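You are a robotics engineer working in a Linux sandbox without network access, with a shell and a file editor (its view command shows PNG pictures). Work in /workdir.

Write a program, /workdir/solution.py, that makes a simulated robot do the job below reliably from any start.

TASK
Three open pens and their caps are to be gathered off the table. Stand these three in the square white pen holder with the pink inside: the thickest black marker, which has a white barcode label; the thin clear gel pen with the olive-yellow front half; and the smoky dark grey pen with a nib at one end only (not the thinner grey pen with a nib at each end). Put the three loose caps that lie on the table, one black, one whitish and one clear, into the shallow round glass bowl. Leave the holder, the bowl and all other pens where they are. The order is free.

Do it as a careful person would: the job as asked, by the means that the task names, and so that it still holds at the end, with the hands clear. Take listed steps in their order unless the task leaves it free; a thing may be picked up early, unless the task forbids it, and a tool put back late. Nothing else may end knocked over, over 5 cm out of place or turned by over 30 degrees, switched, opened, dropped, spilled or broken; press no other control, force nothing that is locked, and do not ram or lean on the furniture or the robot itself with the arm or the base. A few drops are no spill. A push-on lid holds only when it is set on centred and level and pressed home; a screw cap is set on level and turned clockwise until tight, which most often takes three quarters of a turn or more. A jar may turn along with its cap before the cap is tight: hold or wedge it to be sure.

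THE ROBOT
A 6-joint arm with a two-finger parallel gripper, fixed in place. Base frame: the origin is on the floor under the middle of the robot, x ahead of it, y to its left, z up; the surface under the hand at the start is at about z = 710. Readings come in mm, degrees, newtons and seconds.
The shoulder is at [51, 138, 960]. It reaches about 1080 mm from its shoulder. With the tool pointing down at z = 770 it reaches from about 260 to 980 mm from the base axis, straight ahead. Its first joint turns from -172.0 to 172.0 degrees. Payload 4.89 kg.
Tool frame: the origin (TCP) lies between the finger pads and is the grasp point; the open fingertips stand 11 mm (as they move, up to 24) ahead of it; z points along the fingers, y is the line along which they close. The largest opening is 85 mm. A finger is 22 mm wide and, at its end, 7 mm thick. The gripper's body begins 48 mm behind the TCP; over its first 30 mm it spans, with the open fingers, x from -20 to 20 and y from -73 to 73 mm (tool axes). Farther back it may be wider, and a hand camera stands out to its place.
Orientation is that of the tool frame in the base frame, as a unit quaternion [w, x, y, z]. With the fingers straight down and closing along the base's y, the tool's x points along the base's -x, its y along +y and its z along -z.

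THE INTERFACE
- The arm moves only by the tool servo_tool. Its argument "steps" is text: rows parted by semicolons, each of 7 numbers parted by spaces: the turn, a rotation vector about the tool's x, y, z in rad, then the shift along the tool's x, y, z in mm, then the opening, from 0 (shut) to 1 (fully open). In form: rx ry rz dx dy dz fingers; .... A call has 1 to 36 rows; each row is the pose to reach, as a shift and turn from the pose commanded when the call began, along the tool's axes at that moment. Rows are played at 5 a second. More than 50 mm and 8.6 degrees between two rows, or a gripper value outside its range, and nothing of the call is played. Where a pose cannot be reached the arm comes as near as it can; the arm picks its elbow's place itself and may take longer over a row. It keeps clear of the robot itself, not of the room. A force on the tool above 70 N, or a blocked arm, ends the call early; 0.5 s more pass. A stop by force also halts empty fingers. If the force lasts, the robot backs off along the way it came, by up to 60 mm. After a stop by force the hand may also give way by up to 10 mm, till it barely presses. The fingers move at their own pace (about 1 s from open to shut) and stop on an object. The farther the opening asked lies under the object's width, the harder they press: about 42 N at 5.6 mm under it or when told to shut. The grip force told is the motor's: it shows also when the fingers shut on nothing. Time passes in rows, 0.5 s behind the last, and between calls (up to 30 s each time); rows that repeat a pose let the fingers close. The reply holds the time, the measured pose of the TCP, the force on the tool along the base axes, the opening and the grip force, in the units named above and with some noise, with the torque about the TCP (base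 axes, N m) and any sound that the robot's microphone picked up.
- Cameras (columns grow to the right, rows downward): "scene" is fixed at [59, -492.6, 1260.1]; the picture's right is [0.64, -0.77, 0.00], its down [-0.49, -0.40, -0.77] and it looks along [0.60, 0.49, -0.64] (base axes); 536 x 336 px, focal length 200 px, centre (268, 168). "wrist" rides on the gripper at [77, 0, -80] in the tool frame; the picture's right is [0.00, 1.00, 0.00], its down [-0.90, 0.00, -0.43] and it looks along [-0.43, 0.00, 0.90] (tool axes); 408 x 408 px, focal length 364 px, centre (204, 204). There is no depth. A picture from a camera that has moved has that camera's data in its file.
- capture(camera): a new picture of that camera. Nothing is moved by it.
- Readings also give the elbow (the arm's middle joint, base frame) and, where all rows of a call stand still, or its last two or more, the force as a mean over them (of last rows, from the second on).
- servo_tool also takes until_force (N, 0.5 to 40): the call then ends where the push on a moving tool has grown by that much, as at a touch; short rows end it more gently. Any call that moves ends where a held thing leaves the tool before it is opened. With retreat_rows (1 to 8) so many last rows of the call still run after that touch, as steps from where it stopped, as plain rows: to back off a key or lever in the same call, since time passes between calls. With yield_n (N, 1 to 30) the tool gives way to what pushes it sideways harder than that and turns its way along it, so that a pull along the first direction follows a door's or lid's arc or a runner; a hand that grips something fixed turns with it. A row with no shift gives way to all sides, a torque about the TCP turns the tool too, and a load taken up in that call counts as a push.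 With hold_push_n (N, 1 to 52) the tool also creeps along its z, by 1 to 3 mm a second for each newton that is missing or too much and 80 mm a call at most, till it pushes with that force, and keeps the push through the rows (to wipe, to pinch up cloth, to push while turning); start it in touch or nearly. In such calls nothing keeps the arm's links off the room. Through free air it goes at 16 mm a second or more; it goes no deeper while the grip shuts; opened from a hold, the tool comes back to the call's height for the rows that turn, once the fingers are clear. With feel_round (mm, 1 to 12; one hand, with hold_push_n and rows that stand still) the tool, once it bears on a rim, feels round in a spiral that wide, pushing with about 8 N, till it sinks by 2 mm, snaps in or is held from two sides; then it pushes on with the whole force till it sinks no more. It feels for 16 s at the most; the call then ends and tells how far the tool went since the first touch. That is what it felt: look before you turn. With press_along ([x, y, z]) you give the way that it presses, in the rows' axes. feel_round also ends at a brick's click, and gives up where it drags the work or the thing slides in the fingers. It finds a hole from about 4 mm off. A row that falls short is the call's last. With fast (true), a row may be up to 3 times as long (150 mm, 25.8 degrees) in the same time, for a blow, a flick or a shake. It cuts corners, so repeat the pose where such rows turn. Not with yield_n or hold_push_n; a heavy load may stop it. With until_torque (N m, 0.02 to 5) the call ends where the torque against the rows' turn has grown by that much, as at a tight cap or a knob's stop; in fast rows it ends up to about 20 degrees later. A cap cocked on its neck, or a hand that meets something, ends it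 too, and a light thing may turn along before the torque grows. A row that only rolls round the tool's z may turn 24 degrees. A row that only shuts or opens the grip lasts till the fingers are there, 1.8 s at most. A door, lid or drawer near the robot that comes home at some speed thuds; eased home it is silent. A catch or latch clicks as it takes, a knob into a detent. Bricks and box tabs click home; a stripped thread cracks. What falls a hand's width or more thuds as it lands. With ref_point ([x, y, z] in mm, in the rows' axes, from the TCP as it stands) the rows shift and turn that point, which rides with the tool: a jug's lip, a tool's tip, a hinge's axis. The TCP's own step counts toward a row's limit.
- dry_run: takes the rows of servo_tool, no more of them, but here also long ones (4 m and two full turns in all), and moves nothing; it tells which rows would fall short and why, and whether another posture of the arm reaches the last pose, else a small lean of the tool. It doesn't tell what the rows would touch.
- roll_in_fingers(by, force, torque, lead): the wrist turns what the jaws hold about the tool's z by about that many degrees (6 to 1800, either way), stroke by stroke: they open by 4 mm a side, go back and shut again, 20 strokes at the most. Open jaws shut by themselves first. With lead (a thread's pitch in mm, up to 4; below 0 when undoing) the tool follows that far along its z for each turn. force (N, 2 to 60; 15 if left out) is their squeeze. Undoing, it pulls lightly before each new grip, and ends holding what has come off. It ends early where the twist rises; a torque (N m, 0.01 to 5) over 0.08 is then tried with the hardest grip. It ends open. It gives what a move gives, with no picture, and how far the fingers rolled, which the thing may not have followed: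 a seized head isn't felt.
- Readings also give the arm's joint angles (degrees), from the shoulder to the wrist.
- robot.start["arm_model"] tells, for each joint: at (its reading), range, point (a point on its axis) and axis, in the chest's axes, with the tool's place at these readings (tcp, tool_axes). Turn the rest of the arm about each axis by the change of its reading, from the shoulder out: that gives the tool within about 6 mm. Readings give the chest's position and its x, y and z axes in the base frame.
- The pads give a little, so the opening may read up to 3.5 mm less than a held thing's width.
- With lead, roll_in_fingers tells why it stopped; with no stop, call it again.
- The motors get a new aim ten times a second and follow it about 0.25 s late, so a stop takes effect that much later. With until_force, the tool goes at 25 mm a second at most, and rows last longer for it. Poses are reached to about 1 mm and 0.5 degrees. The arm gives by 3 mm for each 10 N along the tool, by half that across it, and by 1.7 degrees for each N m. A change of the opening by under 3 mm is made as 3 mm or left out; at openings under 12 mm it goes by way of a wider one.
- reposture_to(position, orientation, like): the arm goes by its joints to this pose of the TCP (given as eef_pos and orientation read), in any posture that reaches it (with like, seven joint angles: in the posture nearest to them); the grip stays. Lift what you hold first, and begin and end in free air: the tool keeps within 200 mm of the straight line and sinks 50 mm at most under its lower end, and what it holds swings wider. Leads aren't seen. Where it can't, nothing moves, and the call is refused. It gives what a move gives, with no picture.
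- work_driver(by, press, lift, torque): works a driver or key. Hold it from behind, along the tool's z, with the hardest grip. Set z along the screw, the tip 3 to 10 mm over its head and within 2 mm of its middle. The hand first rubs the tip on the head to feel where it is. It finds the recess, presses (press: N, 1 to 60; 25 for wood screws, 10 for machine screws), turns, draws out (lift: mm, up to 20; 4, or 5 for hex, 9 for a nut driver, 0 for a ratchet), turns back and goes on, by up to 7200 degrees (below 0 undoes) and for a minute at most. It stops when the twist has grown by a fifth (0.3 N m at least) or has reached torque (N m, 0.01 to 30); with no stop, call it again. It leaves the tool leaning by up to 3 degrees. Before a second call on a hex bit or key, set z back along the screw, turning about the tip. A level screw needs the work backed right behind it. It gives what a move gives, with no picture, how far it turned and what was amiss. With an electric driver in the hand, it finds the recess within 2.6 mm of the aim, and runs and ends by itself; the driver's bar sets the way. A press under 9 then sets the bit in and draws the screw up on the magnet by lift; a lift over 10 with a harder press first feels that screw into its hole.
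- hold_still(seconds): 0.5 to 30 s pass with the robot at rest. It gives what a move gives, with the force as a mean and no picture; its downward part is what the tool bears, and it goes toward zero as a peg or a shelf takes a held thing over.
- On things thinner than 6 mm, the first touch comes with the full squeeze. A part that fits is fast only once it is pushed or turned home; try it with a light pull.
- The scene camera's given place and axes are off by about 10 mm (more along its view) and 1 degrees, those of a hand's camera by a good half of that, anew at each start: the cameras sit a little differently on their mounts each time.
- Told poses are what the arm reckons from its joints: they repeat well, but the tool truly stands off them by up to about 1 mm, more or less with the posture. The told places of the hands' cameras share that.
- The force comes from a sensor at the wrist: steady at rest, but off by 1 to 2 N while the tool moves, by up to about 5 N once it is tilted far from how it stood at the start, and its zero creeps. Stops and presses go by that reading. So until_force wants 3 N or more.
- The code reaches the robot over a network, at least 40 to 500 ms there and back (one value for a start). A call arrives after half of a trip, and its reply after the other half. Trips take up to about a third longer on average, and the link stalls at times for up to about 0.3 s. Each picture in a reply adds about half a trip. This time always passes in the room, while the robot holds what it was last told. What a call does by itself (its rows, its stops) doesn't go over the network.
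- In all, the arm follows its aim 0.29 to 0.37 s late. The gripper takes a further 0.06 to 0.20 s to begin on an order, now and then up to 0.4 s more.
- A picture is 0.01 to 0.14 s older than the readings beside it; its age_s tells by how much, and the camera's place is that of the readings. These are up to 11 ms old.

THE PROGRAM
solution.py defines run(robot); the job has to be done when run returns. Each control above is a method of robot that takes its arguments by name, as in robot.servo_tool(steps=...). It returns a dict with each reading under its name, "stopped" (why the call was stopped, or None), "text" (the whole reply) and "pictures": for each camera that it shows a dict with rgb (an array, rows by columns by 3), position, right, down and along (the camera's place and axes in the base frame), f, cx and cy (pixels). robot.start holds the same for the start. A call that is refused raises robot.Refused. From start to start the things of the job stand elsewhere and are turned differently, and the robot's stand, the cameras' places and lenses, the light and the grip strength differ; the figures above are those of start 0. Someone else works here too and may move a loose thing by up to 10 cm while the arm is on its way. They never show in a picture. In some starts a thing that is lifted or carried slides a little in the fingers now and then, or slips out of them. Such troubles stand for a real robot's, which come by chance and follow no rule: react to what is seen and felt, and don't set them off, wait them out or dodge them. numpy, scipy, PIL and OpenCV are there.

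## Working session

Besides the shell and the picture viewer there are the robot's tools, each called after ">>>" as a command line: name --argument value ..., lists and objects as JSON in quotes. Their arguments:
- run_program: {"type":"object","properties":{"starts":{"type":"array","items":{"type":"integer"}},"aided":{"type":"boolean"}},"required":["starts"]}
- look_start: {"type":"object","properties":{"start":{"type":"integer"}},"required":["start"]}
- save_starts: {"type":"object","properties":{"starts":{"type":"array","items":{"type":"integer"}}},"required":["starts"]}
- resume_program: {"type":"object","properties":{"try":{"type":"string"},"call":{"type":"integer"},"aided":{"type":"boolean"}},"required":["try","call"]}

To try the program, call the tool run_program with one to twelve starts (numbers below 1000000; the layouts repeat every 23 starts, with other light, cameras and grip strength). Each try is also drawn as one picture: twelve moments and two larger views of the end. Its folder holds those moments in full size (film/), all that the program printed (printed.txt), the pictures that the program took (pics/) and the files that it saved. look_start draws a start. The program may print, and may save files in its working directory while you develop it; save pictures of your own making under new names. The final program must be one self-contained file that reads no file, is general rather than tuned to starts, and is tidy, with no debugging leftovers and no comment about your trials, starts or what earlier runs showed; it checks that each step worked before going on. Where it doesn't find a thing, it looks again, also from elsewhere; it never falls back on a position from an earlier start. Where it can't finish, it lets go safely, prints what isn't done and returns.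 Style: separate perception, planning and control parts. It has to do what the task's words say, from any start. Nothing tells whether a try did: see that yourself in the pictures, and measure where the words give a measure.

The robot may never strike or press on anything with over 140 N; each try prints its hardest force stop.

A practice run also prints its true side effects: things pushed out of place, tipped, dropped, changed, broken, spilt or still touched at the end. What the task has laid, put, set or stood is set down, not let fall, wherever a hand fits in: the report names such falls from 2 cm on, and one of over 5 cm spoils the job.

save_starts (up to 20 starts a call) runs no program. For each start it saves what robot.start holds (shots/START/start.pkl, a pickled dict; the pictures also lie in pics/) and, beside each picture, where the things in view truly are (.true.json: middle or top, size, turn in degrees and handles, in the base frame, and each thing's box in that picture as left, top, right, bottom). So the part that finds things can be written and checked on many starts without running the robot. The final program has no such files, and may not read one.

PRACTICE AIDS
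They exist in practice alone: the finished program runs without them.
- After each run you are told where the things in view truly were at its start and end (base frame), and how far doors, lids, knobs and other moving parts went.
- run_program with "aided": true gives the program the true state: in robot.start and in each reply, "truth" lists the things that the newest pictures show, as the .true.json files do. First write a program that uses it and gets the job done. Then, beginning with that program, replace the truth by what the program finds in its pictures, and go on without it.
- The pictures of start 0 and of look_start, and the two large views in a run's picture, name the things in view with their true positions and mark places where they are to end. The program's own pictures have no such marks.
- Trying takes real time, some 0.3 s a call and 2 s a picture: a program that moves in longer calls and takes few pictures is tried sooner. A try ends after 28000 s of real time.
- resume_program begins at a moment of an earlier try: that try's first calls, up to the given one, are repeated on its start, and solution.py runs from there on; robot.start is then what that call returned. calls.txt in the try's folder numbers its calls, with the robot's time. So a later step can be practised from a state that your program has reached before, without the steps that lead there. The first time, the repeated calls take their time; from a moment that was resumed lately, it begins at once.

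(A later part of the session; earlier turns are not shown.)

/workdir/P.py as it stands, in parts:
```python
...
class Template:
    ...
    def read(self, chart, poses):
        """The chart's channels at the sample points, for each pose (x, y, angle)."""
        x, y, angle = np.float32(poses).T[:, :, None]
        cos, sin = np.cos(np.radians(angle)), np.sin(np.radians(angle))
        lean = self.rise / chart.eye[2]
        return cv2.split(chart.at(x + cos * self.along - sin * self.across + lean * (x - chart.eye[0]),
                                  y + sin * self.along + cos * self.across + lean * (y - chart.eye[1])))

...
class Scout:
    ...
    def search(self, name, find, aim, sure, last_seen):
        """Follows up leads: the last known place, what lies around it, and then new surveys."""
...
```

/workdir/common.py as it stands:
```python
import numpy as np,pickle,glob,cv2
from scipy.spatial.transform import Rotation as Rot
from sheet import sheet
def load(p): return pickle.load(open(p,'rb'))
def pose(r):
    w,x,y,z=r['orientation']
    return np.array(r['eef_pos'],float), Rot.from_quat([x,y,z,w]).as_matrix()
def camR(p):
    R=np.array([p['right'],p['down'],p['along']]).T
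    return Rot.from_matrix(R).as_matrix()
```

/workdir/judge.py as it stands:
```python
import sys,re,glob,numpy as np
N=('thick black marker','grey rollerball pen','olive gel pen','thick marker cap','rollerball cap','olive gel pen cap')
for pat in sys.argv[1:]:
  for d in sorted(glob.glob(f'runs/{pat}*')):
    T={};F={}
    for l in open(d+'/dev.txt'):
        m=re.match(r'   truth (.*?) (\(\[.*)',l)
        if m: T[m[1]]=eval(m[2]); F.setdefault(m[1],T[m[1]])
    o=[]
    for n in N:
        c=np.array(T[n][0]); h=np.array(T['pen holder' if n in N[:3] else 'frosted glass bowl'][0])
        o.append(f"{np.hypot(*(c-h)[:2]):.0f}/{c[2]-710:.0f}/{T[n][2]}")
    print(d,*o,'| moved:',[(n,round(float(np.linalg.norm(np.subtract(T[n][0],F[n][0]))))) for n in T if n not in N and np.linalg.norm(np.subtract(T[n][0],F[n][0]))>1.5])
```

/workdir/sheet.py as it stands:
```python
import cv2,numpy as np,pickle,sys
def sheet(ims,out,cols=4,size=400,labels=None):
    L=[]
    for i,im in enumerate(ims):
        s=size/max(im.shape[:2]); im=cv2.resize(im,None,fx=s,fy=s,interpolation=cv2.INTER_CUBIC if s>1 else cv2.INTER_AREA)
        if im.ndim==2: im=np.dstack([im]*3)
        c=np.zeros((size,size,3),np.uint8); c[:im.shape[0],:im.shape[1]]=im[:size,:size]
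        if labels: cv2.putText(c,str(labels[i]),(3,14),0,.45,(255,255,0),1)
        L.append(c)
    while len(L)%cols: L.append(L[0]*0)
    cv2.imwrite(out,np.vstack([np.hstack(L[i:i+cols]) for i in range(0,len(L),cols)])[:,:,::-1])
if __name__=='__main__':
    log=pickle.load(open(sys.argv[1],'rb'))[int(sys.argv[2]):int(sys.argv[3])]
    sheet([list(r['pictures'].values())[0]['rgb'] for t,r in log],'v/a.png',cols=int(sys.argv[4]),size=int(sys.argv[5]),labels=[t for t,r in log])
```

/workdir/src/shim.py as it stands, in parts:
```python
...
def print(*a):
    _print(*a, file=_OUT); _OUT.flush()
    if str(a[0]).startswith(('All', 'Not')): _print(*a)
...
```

>>> run_program --starts '[400,401,402,403]' --aided true

```text
start 400: the program ran to its end; ended at 1590 s after 925 calls; force stops 0; side effects: olive gel pen cap was let fall 5 cm into its place; picture: runs/031_start400/film.png
truly, at the start (base frame, mm): thick black marker middle [632.0, -47.0, 718.0], turned -97.0 degrees; pen holder middle [776.0, -158.0, 761.0], turned 174.0 degrees; thick marker cap middle [642.0, -337.0, 717.0], turned -125.0 degrees; frosted glass bowl middle [308.0, -410.0, 730.0], turned -13.0 degrees; grey rollerball pen middle [634.0, 15.0, 715.0], turned -92.0 degrees; rollerball cap middle [604.0, -342.0, 715.0], turned 12.0 degrees; olive gel pen middle [633.0, -21.0, 714.0], turned -94.0 degrees; olive gel pen cap middle [750.0, -386.0, 714.0], turned 81.0 degrees
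truly, at the end (base frame, mm): thick black marker middle [795.0, -144.0, 774.0], turned -124.0 degrees; pen holder middle [776.0, -158.0, 761.0], turned 174.0 degrees; thick marker cap middle [288.0, -428.0, 726.0], turned -42.0 degrees; frosted glass bowl middle [296.0, -403.0, 730.0], turned -16.0 degrees; grey rollerball pen middle [793.0, -181.0, 772.0], turned 101.0 degrees; rollerball cap middle [287.0, -395.0, 724.0], turned -40.0 degrees; olive gel pen cap middle [366.0, -443.0, 715.0], turned 173.0 degrees; black gel pen middle [598.0, -258.0, 714.0], turned -90.0 degrees; blue gel pen middle [590.0, -236.0, 719.0], turned -89.0 degrees; black twin marker middle [622.0, -269.0, 714.0], turned -90.0 degrees; black fine liner middle [621.0, -249.0, 714.0], turned -90.0 degrees; dark sketching pencil middle [619.0, -241.0, 714.0], turned -90.0 degrees; white gel pen middle [586.0, -194.0, 714.0], turned -90.0 degrees; grey twin marker middle [624.0, -224.0, 721.0], turned -88.0 degrees; black charcoal pencil middle [608.0, -209.0, 714.0], turned -88.0 degrees; long black twin marker cap middle [662.0, -270.0, 714.0], turned -90.0 degrees
truly, parts that move: broad pen nib turns from 0 (shut) to 2 (open) degrees: 0 at the start, 0 to 0 on the way, 0 at the end; album cover turns from 0 (shut) to 178 (open) degrees: -0 at the start, -0 to -0 on the way, -0 at the end
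Not done: clear cap

start 401: the program ran to its end; ended at 2992 s after 1700 calls; force stops 0; side effects: glass dish was pushed out of place; frosted pen was pushed out of place; picture: runs/031_start401/film.png
truly, at the start (base frame, mm): thick black marker middle [632.0, -97.0, 718.0], turned -97.0 degrees; pen holder middle [801.0, -155.0, 761.0], turned 153.0 degrees; thick marker cap middle [642.0, -388.0, 717.0], turned -125.0 degrees; frosted glass bowl middle [420.0, -604.0, 730.0], turned 9.0 degrees; grey rollerball pen middle [634.0, -35.0, 715.0], turned -92.0 degrees; rollerball cap middle [604.0, -392.0, 715.0], turned 12.0 degrees; olive gel pen middle [633.0, -71.0, 714.0], turned -94.0 degrees; broad pen nib middle [576.0, -134.0, 714.0], turned to 0.0 degrees (shut 0.0, open 2.0); long double marker cap middle [602.0, -117.0, 716.0], turned 81.0 degrees; frosted gel pen middle [600.0, -220.0, 714.0], turned -97.0 degrees; white gel pen middle [586.0, -244.0, 714.0], turned -90.0 degrees; short grey twin marker cap middle [560.0, -277.0, 721.0], turned 92.0 degrees; grey twin-tip pen middle [637.0, -145.0, 714.0], turned -100.0 degrees; short red twin marker cap middle [558.0, -270.0, 714.0], turned 92.0 degrees; peach gel pen middle [646.0, -135.0, 715.0], turned -99.0 degrees; black sign pen middle [657.0, -162.0, 715.0], turned -99.0 degrees
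truly, at the end (base frame, mm): pen holder middle [800.0, -155.0, 761.0], turned 153.0 degrees; thick marker cap middle [676.0, -2.0, 726.0], turned 160.0 degrees; frosted glass bowl middle [656.0, 27.0, 730.0], turned 14.0 degrees; olive gel pen cap middle [354.0, -550.0, 714.0], turned -30.0 degrees; black charcoal pencil middle [608.0, -260.0, 714.0], turned -86.0 degrees; right table drawer middle [391.0, -840.0, 612.0], slid to 0.0 (shut 0.0, open 280.0)
truly, parts that move: broad pen nib turns from 0 (shut) to 2 (open) degrees: 0 at the start, 0 to 0 on the way, -0 at the end; album cover turns from 0 (shut) to 178 (open) degrees: -0 at the start, -0 to -0 on the way, -0 at the end; third album page turns from 0 (shut) to 152 (open) degrees: -0 at the start, -0 to -0 on the way, -0 at the end; pen button slides from 0 (shut) to 5 (open) mm: -0 at the start, -0 to -0 on the way, -0 at the end; second album page turns from 0 (shut) to 156 (open) degrees: -0 at the start, -0 to -0 on the way, -0 at the end; right table drawer slides from 0 (shut) to 280 (open) mm: 0 at the start, 0 to 0 on the way, 0 at the end
Not done: whitish cap, clear cap

start 402: the program ran to its end; ended at 1562 s after 920 calls; force stops 0; side effects: olive gel pen cap was let fall 5 cm into its place; picture: runs/031_start402/film.png
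truly, at the start (base frame, mm): thick black marker middle [632.0, -97.0, 718.0], turned -97.0 degrees; pen holder middle [1008.0, -75.0, 761.0], turned 16.0 degrees; thick marker cap middle [642.0, -387.0, 717.0], turned -125.0 degrees; frosted glass bowl middle [395.0, -695.0, 730.0], turned 19.0 degrees; grey rollerball pen middle [634.0, -35.0, 715.0], turned -92.0 degrees; rollerball cap middle [604.0, -392.0, 715.0], turned 12.0 degrees; olive gel pen middle [633.0, -71.0, 714.0], turned -94.0 degrees; olive gel pen cap middle [750.0, -436.0, 714.0], turned 81.0 degrees
truly, at the end (base frame, mm): thick black marker middle [1021.0, -55.0, 774.0], turned 110.0 degrees; pen holder middle [1008.0, -75.0, 761.0], turned 16.0 degrees; thick marker cap middle [397.0, -718.0, 725.0], turned -20.0 degrees; frosted glass bowl middle [395.0, -695.0, 730.0], turned 19.0 degrees; grey rollerball pen middle [1033.0, -91.0, 772.0], turned 22.0 degrees; rollerball cap middle [382.0, -690.0, 725.0], turned -19.0 degrees; olive gel pen cap middle [450.0, -659.0, 714.0], turned -152.0 degrees; scribble pad middle [575.0, -885.0, 715.0], turned -94.0 degrees; phone stand middle [752.0, -823.0, 747.0], turned -114.0 degrees
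truly, parts that move: broad pen nib turns from 0 (shut) to 2 (open) degrees: 0 at the start, 0 to 0 on the way, 0 at the end; album cover turns from 0 (shut) to 178 (open) degrees: -0 at the start, -0 to -0 on the way, -0 at the end; pen button slides from 0 (shut) to 5 (open) mm: -0 at the start, -0 to -0 on the way, -0 at the end; third album page turns from 0 (shut) to 152 (open) degrees: -0 at the start, -0 to -0 on the way, -0 at the end
Not done: clear cap

start 403: the program ran to its end; ended at 1976 s after 938 calls; force stops 0; side effects: thick marker cap was let fall 2 cm into its place; picture: runs/031_start403/film.png
truly, at the start (base frame, mm): thick black marker middle [632.0, -97.0, 718.0], turned -97.0 degrees; pen holder middle [794.0, -91.0, 761.0], turned 75.0 degrees; thick marker cap middle [642.0, -387.0, 717.0], turned -125.0 degrees; frosted glass bowl middle [327.0, -299.0, 730.0], turned -166.0 degrees; grey rollerball pen middle [634.0, -35.0, 715.0], turned -92.0 degrees; rollerball cap middle [604.0, -392.0, 715.0], turned 12.0 degrees; olive gel pen middle [633.0, -71.0, 714.0], turned -94.0 degrees; olive gel pen cap middle [750.0, -436.0, 714.0], turned 81.0 degrees; sponge middle [570.0, 240.0, 726.0]
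truly, at the end (base frame, mm): thick black marker middle [815.0, -80.0, 774.0], turned 88.0 degrees; pen holder middle [794.0, -91.0, 761.0], turned 75.0 degrees; thick marker cap middle [611.0, -297.0, 728.0], turned 21.0 degrees; frosted glass bowl middle [327.0, -299.0, 730.0], turned -166.0 degrees; rollerball cap middle [315.0, -288.0, 725.0], turned 42.0 degrees; olive gel pen cap middle [353.0, -292.0, 722.0], turned -50.0 degrees; grey twin marker middle [624.0, -274.0, 721.0], turned -88.0 degrees; blue gel pen middle [590.0, -286.0, 719.0], turned -89.0 degrees; short grey twin marker cap middle [560.0, -276.0, 721.0], turned 92.0 degrees; red twin marker middle [623.0, -268.0, 715.0], turned -88.0 degrees; black charcoal pencil middle [608.0, -259.0, 714.0], turned -88.0 degrees; red gel pen middle [593.0, -280.0, 714.0], turned -88.0 degrees; blue gel pen cap middle [650.0, -284.0, 719.0], turned -89.0 degrees; long grey twin marker cap middle [663.0, -273.0, 722.0], turned -88.0 degrees; dark sketching pencil middle [619.0, -291.0, 714.0], turned -90.0 degrees; black fine liner middle [621.0, -299.0, 714.0], turned -90.0 degrees
truly, parts that move: broad pen nib turns from 0 (shut) to 2 (open) degrees: 0 at the start, 0 to 0 on the way, 0 at the end; album cover turns from 0 (shut) to 178 (open) degrees: -0 at the start, -0 to -0 on the way, -0 at the end; pen button slides from 0 (shut) to 5 (open) mm: -0 at the start, -0 to -0 on the way, -0 at the end
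Not done: black cap
```

```bash
cd /workdir && cat > story.py <<'E'
import sys,re,glob
N={'black marker':'thick black marker','smoky grey pen':'grey rollerball pen','olive gel pen':'olive gel pen','black cap':'thick marker cap','whitish cap':'rollerball cap','clear cap':'olive gel pen cap'}
for pat in sys.argv[1:]:
  for d in sorted(glob.glob(f'runs/{pat}*')):
    out=[];pic=0;cur=None;last=None
    for l in open(d+'/dev.txt').read().splitlines():
        if ' PIC ' in l: pic=l.split()[-1]
        m=re.match(r'    grip (.*? (?:pen|cap|marker)) (-?\d+) (-?\d+) (-?\d+) (\w)\w+ score (\S+) room (\S+)',l)
        if m:
            if m[1]!=cur: cur=m[1]; out.append('\n '+cur+':')
            out.append(f'[#{pic} {m[2]},{m[4]}{"" if m[5]=="T" else "s"} {m[6][1:]}'+(f' r{m[7][:-2]}' if float(m[7])<60 else '')+']')
        elif 'pick/grip/set' in l: out.append('g'+re.search(r'\] ([\d.]+) \[',l).group(1))
        elif 'lay_aside/release' in l: out.append('ASIDE')
        elif 'receive/release' in l: out.append('IN')
        elif re.match(r'[a-zA-Z]',l) and not re.match('covered|dipped|cpu|All',l):
            t=l.split(': ')[-1]
            for a,b in (('the fingers came down on something','blocked'),('the fingers did not get it','missed'),('it slipped out of the fingers','SLIP'),('it is no longer where it was','gone'),('DROPPED ','D-')): t=t.replace(a,b)
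            out.append(re.sub('the .* was not found','NOTFOUND',t)[:70]+(f'#{pic}' if 'found' in t or t=='gone' else ''))
    print(d,' '.join(out))
E
python3 story.py 031; python3 judge.py 031
```

```text
runs/031_start400 
 black marker: [#18 -57,-25 .68] g16.4 D-big [#22 -57,-25 .43] g16.4 IN 
 smoky grey pen: [#27 -54,-25 .81] g10.4 D-small NOTFOUND#62 [#65 -54,-25 .25 r51] g10.4 ASIDE [#67 -54,-25 .69] g10.4 IN 
 olive gel pen: [#72 -59,-25 .9] g8.0 D-near [#80 -59,-25 .9 r-1] g8.0 IN 
 black cap: [#86 0,0 .56] g16.8 D-small NOTFOUND#133 [#137 0,0 .21] blocked [#139 -11,0 .21] g15.9 ASIDE [#141 0,0 .72] g15.6 IN 
 whitish cap: [#145 -6,0 .59] g11.6 D-near [#148 -6,0 .45] g11.6 IN 
 clear cap: [#152 0,0 .8] g10.4 D-near [#158 0,0 .66] blocked [#160 14,0 .3] blocked [#162 -14,0 .58] blocked [#164 14,0 .66] blocked gone#166 [#168 -14,0 .56] blocked [#170 0,0 .66] blocked [#172 14,0 .32] blocked [#174 -14,0 .53] blocked [#176 14,0 .65] blocked [#178 -14,0 .65] blocked [#180 14,0 .29] blocked [#182 0,0 .74] blocked [#184 -14,0 .65] blocked [#186 14,0 .75] g0.0 blocked [#188 -14,0 .69] blocked [#190 14,0 .7] blocked [#192 0,0 .78] blocked [#194 -14,0 .65] blocked clear cap
runs/031_start401 
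 black marker: [#18 -57,-25 .67] g16.3 D-near [#24 -52,-40s .68 r7] g16.3 ASIDE [#26 -57,-25 .82] g16.3 IN 
 smoky grey pen: [#31 -54,-25 .77] g0.0 missed [#34 -54,-25 .82] g10.4 D-big NOTFOUND#67 [#70 46,-25 .18 r42] blocked gone#72 [#74 26,-12s .21] g10.4 ASIDE [#76 -54,-25 .78] g10.4 IN 
 olive gel pen: [#81 -59,-25 .89] g8.0 D-big [#83 -48,-25 .54 r12] g8.0 IN 
 black cap: [#89 11,0 .58] g17.2 D-small [#93 0,0 .35] g14.8 IN 
 whitish cap: [#97 -6,0 .53] g11.6 D-big NOTFOUND#130 NOTFOUND#165 
 clear cap: [#167 0,0 .81] g8.8 D-near gone#170 [#172 0,0 .65] blocked [#174 14,0 .52] blocked gone#176 [#178 -14,0 .68] g7.1 ASIDE [#200 -14,0 .71] g8.8 NOTFOUND#203 [#205 -14,0 .71] g8.8 NOTFOUND#208 [#210 -14,0 .7] g8.8 NOTFOUND#213 [#215 -14,0 .7] g8.8 NOTFOUND#218 gone#255 
 whitish cap: [#264 -6,0 .15] blocked gone#267 NOTFOUND#313 
 clear cap: [#315 -14,0 .72] g8.8 NOTFOUND#318 [#320 -14,0 .76] g10.4 NOTFOUND#323 [#325 -14,0 .74] g10.9 NOTFOUND#328 [#330 -14,0 .75] g10.4 NOTFOUND#333 [#335 -14,0 .77] g10.9 NOTFOUND#338 [#340 0,0 .73] g10.4 NOTFOUND#343 [#345 0,0 .72] g10.9 NOTFOUND#348 [#350 0,0 .77] g10.9 NOTFOUND#353 [#355 0,0 .72] g10.9 NOTFOUND#358 [#360 0,0 .72] g10.4 NOTFOUND#363 whitish cap, clear cap
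runs/031_start402 
 black marker: [#18 -57,-25 .67] g16.5 D-near [#20 -57,-25 .67 r34] g16.5 IN 
 smoky grey pen: [#25 -54,-25 .76] g10.4 D-small NOTFOUND#55 [#58 11,0s .16] g10.4 ASIDE [#60 -54,-25 .82] g10.9 IN 
 olive gel pen: [#65 -59,-25 .89] g8.1 D-near it lies out of reach [#73 -59,-25 .47 r26] blocked [#75 -59,-25 .82 r25] g8.1 IN 
 black cap: [#81 0,0 .57] g16.8 D-big NOTFOUND#128 [#131 11,0 .16] blocked [#133 0,0 .14] blocked [#135 0,0 .16] g15.1 ASIDE [#137 0,0 .66] g16.0 IN 
 whitish cap: [#141 -6,0 .62] g11.5 D-small [#144 15,0 .36] g12.0 IN 
 clear cap: [#148 0,0 .75] g10.4 D-near [#152 0,0 .86] blocked [#154 14,0 .57] blocked [#156 -14,0 .84] blocked [#158 14,0 .87] blocked [#160 -14,0 .58] blocked [#162 0,0 .82] blocked [#164 14,0 .86] blocked [#166 -14,0 .58] blocked [#168 14,0 .83] blocked [#170 -14,0 .85] blocked [#172 0,0 .86] blocked [#174 14,0 .57] blocked [#176 -14,0 .85] blocked [#178 14,0 .86] blocked [#180 -14,0 .59] blocked [#182 14,0 .8] blocked [#184 -14,0 .83] blocked [#186 0,0 .58] blocked [#188 14,0 .82] blocked clear cap
runs/031_start403 
 black marker: [#18 -57,-25 .63] g16.3 D-near [#20 -57,-25 .63 r34] g16.3 IN 
 smoky grey pen: [#25 -54,-25 .79] g10.3 D-big NOTFOUND#57 gone#62 gone#65 [#69 -45,-25 .13 r24] g10.3 ASIDE [#71 -54,-25 .8] g10.3 IN 
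 olive gel pen: [#76 -59,-25 .91] g7.9 D-small [#79 -59,-25 .83] blocked [#81 44,-25 .67 r46] g6.0 IN 
 black cap: [#87 0,0 .54] g16.8 D-big NOTFOUND#126 NOTFOUND#151 
 whitish cap: [#153 -6,0 .65] g11.2 D-near [#156 -6,0 .52] g11.5 IN 
 clear cap: [#160 0,0 .76] g10.3 D-near [#163 0,0 .63] g10.3 IN gone#192 gone#194 NOTFOUND#220 black cap
runs/031_start400 24/64/167 29/62/170 21/71/169 26/16/91 12/14/90 81/5/90 | moved: [('frosted glass bowl', 14)]
runs/031_start401 25/65/169 29/62/172 18/62/148 35/16/91 322/17/98 651/4/90 | moved: [('frosted glass bowl', 674), ('black sign pen', 16), ('frosted gel pen', 228), ('white gel pen cap', 2), ('white gel pen', 5)]
runs/031_start402 24/64/167 30/62/172 22/71/169 23/15/91 14/15/90 66/4/90 | moved: [('white gel pen', 2), ('short grey twin marker cap', 3), ('red gel pen', 3), ('blue gel pen', 3), ('grey twin marker', 2), ('short fine liner cap', 2), ('short red twin marker cap', 2)]
runs/031_start403 24/64/167 29/62/170 23/72/10 284/18/103 16/15/90 27/12/90 | moved: []
```

```bash
cd /workdir && export OMP_NUM_THREADS=1; grep -h "^cpu" runs/031*/dev.txt | tr '\n' ' '; python3 - <<'E'
from common import *
items=[('031_start400',158),('031_start402',152),('031_start401',178),('031_start400',160),('031_start401',98),('031_start403',88),('031_start402',135),('031_start400',139)]
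ims=[];names=[]
for d,i in items:
    L=load(f'runs/{d}/log.pkl'); rgb=L[i][1]['pictures']['wrist']['rgb']
    ims.append(np.clip(rgb*max(1,150/np.median(rgb)),0,255).astype('u1')); names.append(f'{d[-3:]} {i}')
sheet(ims,'v/a.png',4,408,names)
E
```

```text
cpu 67 cpu 105 cpu 64 cpu 71 
```

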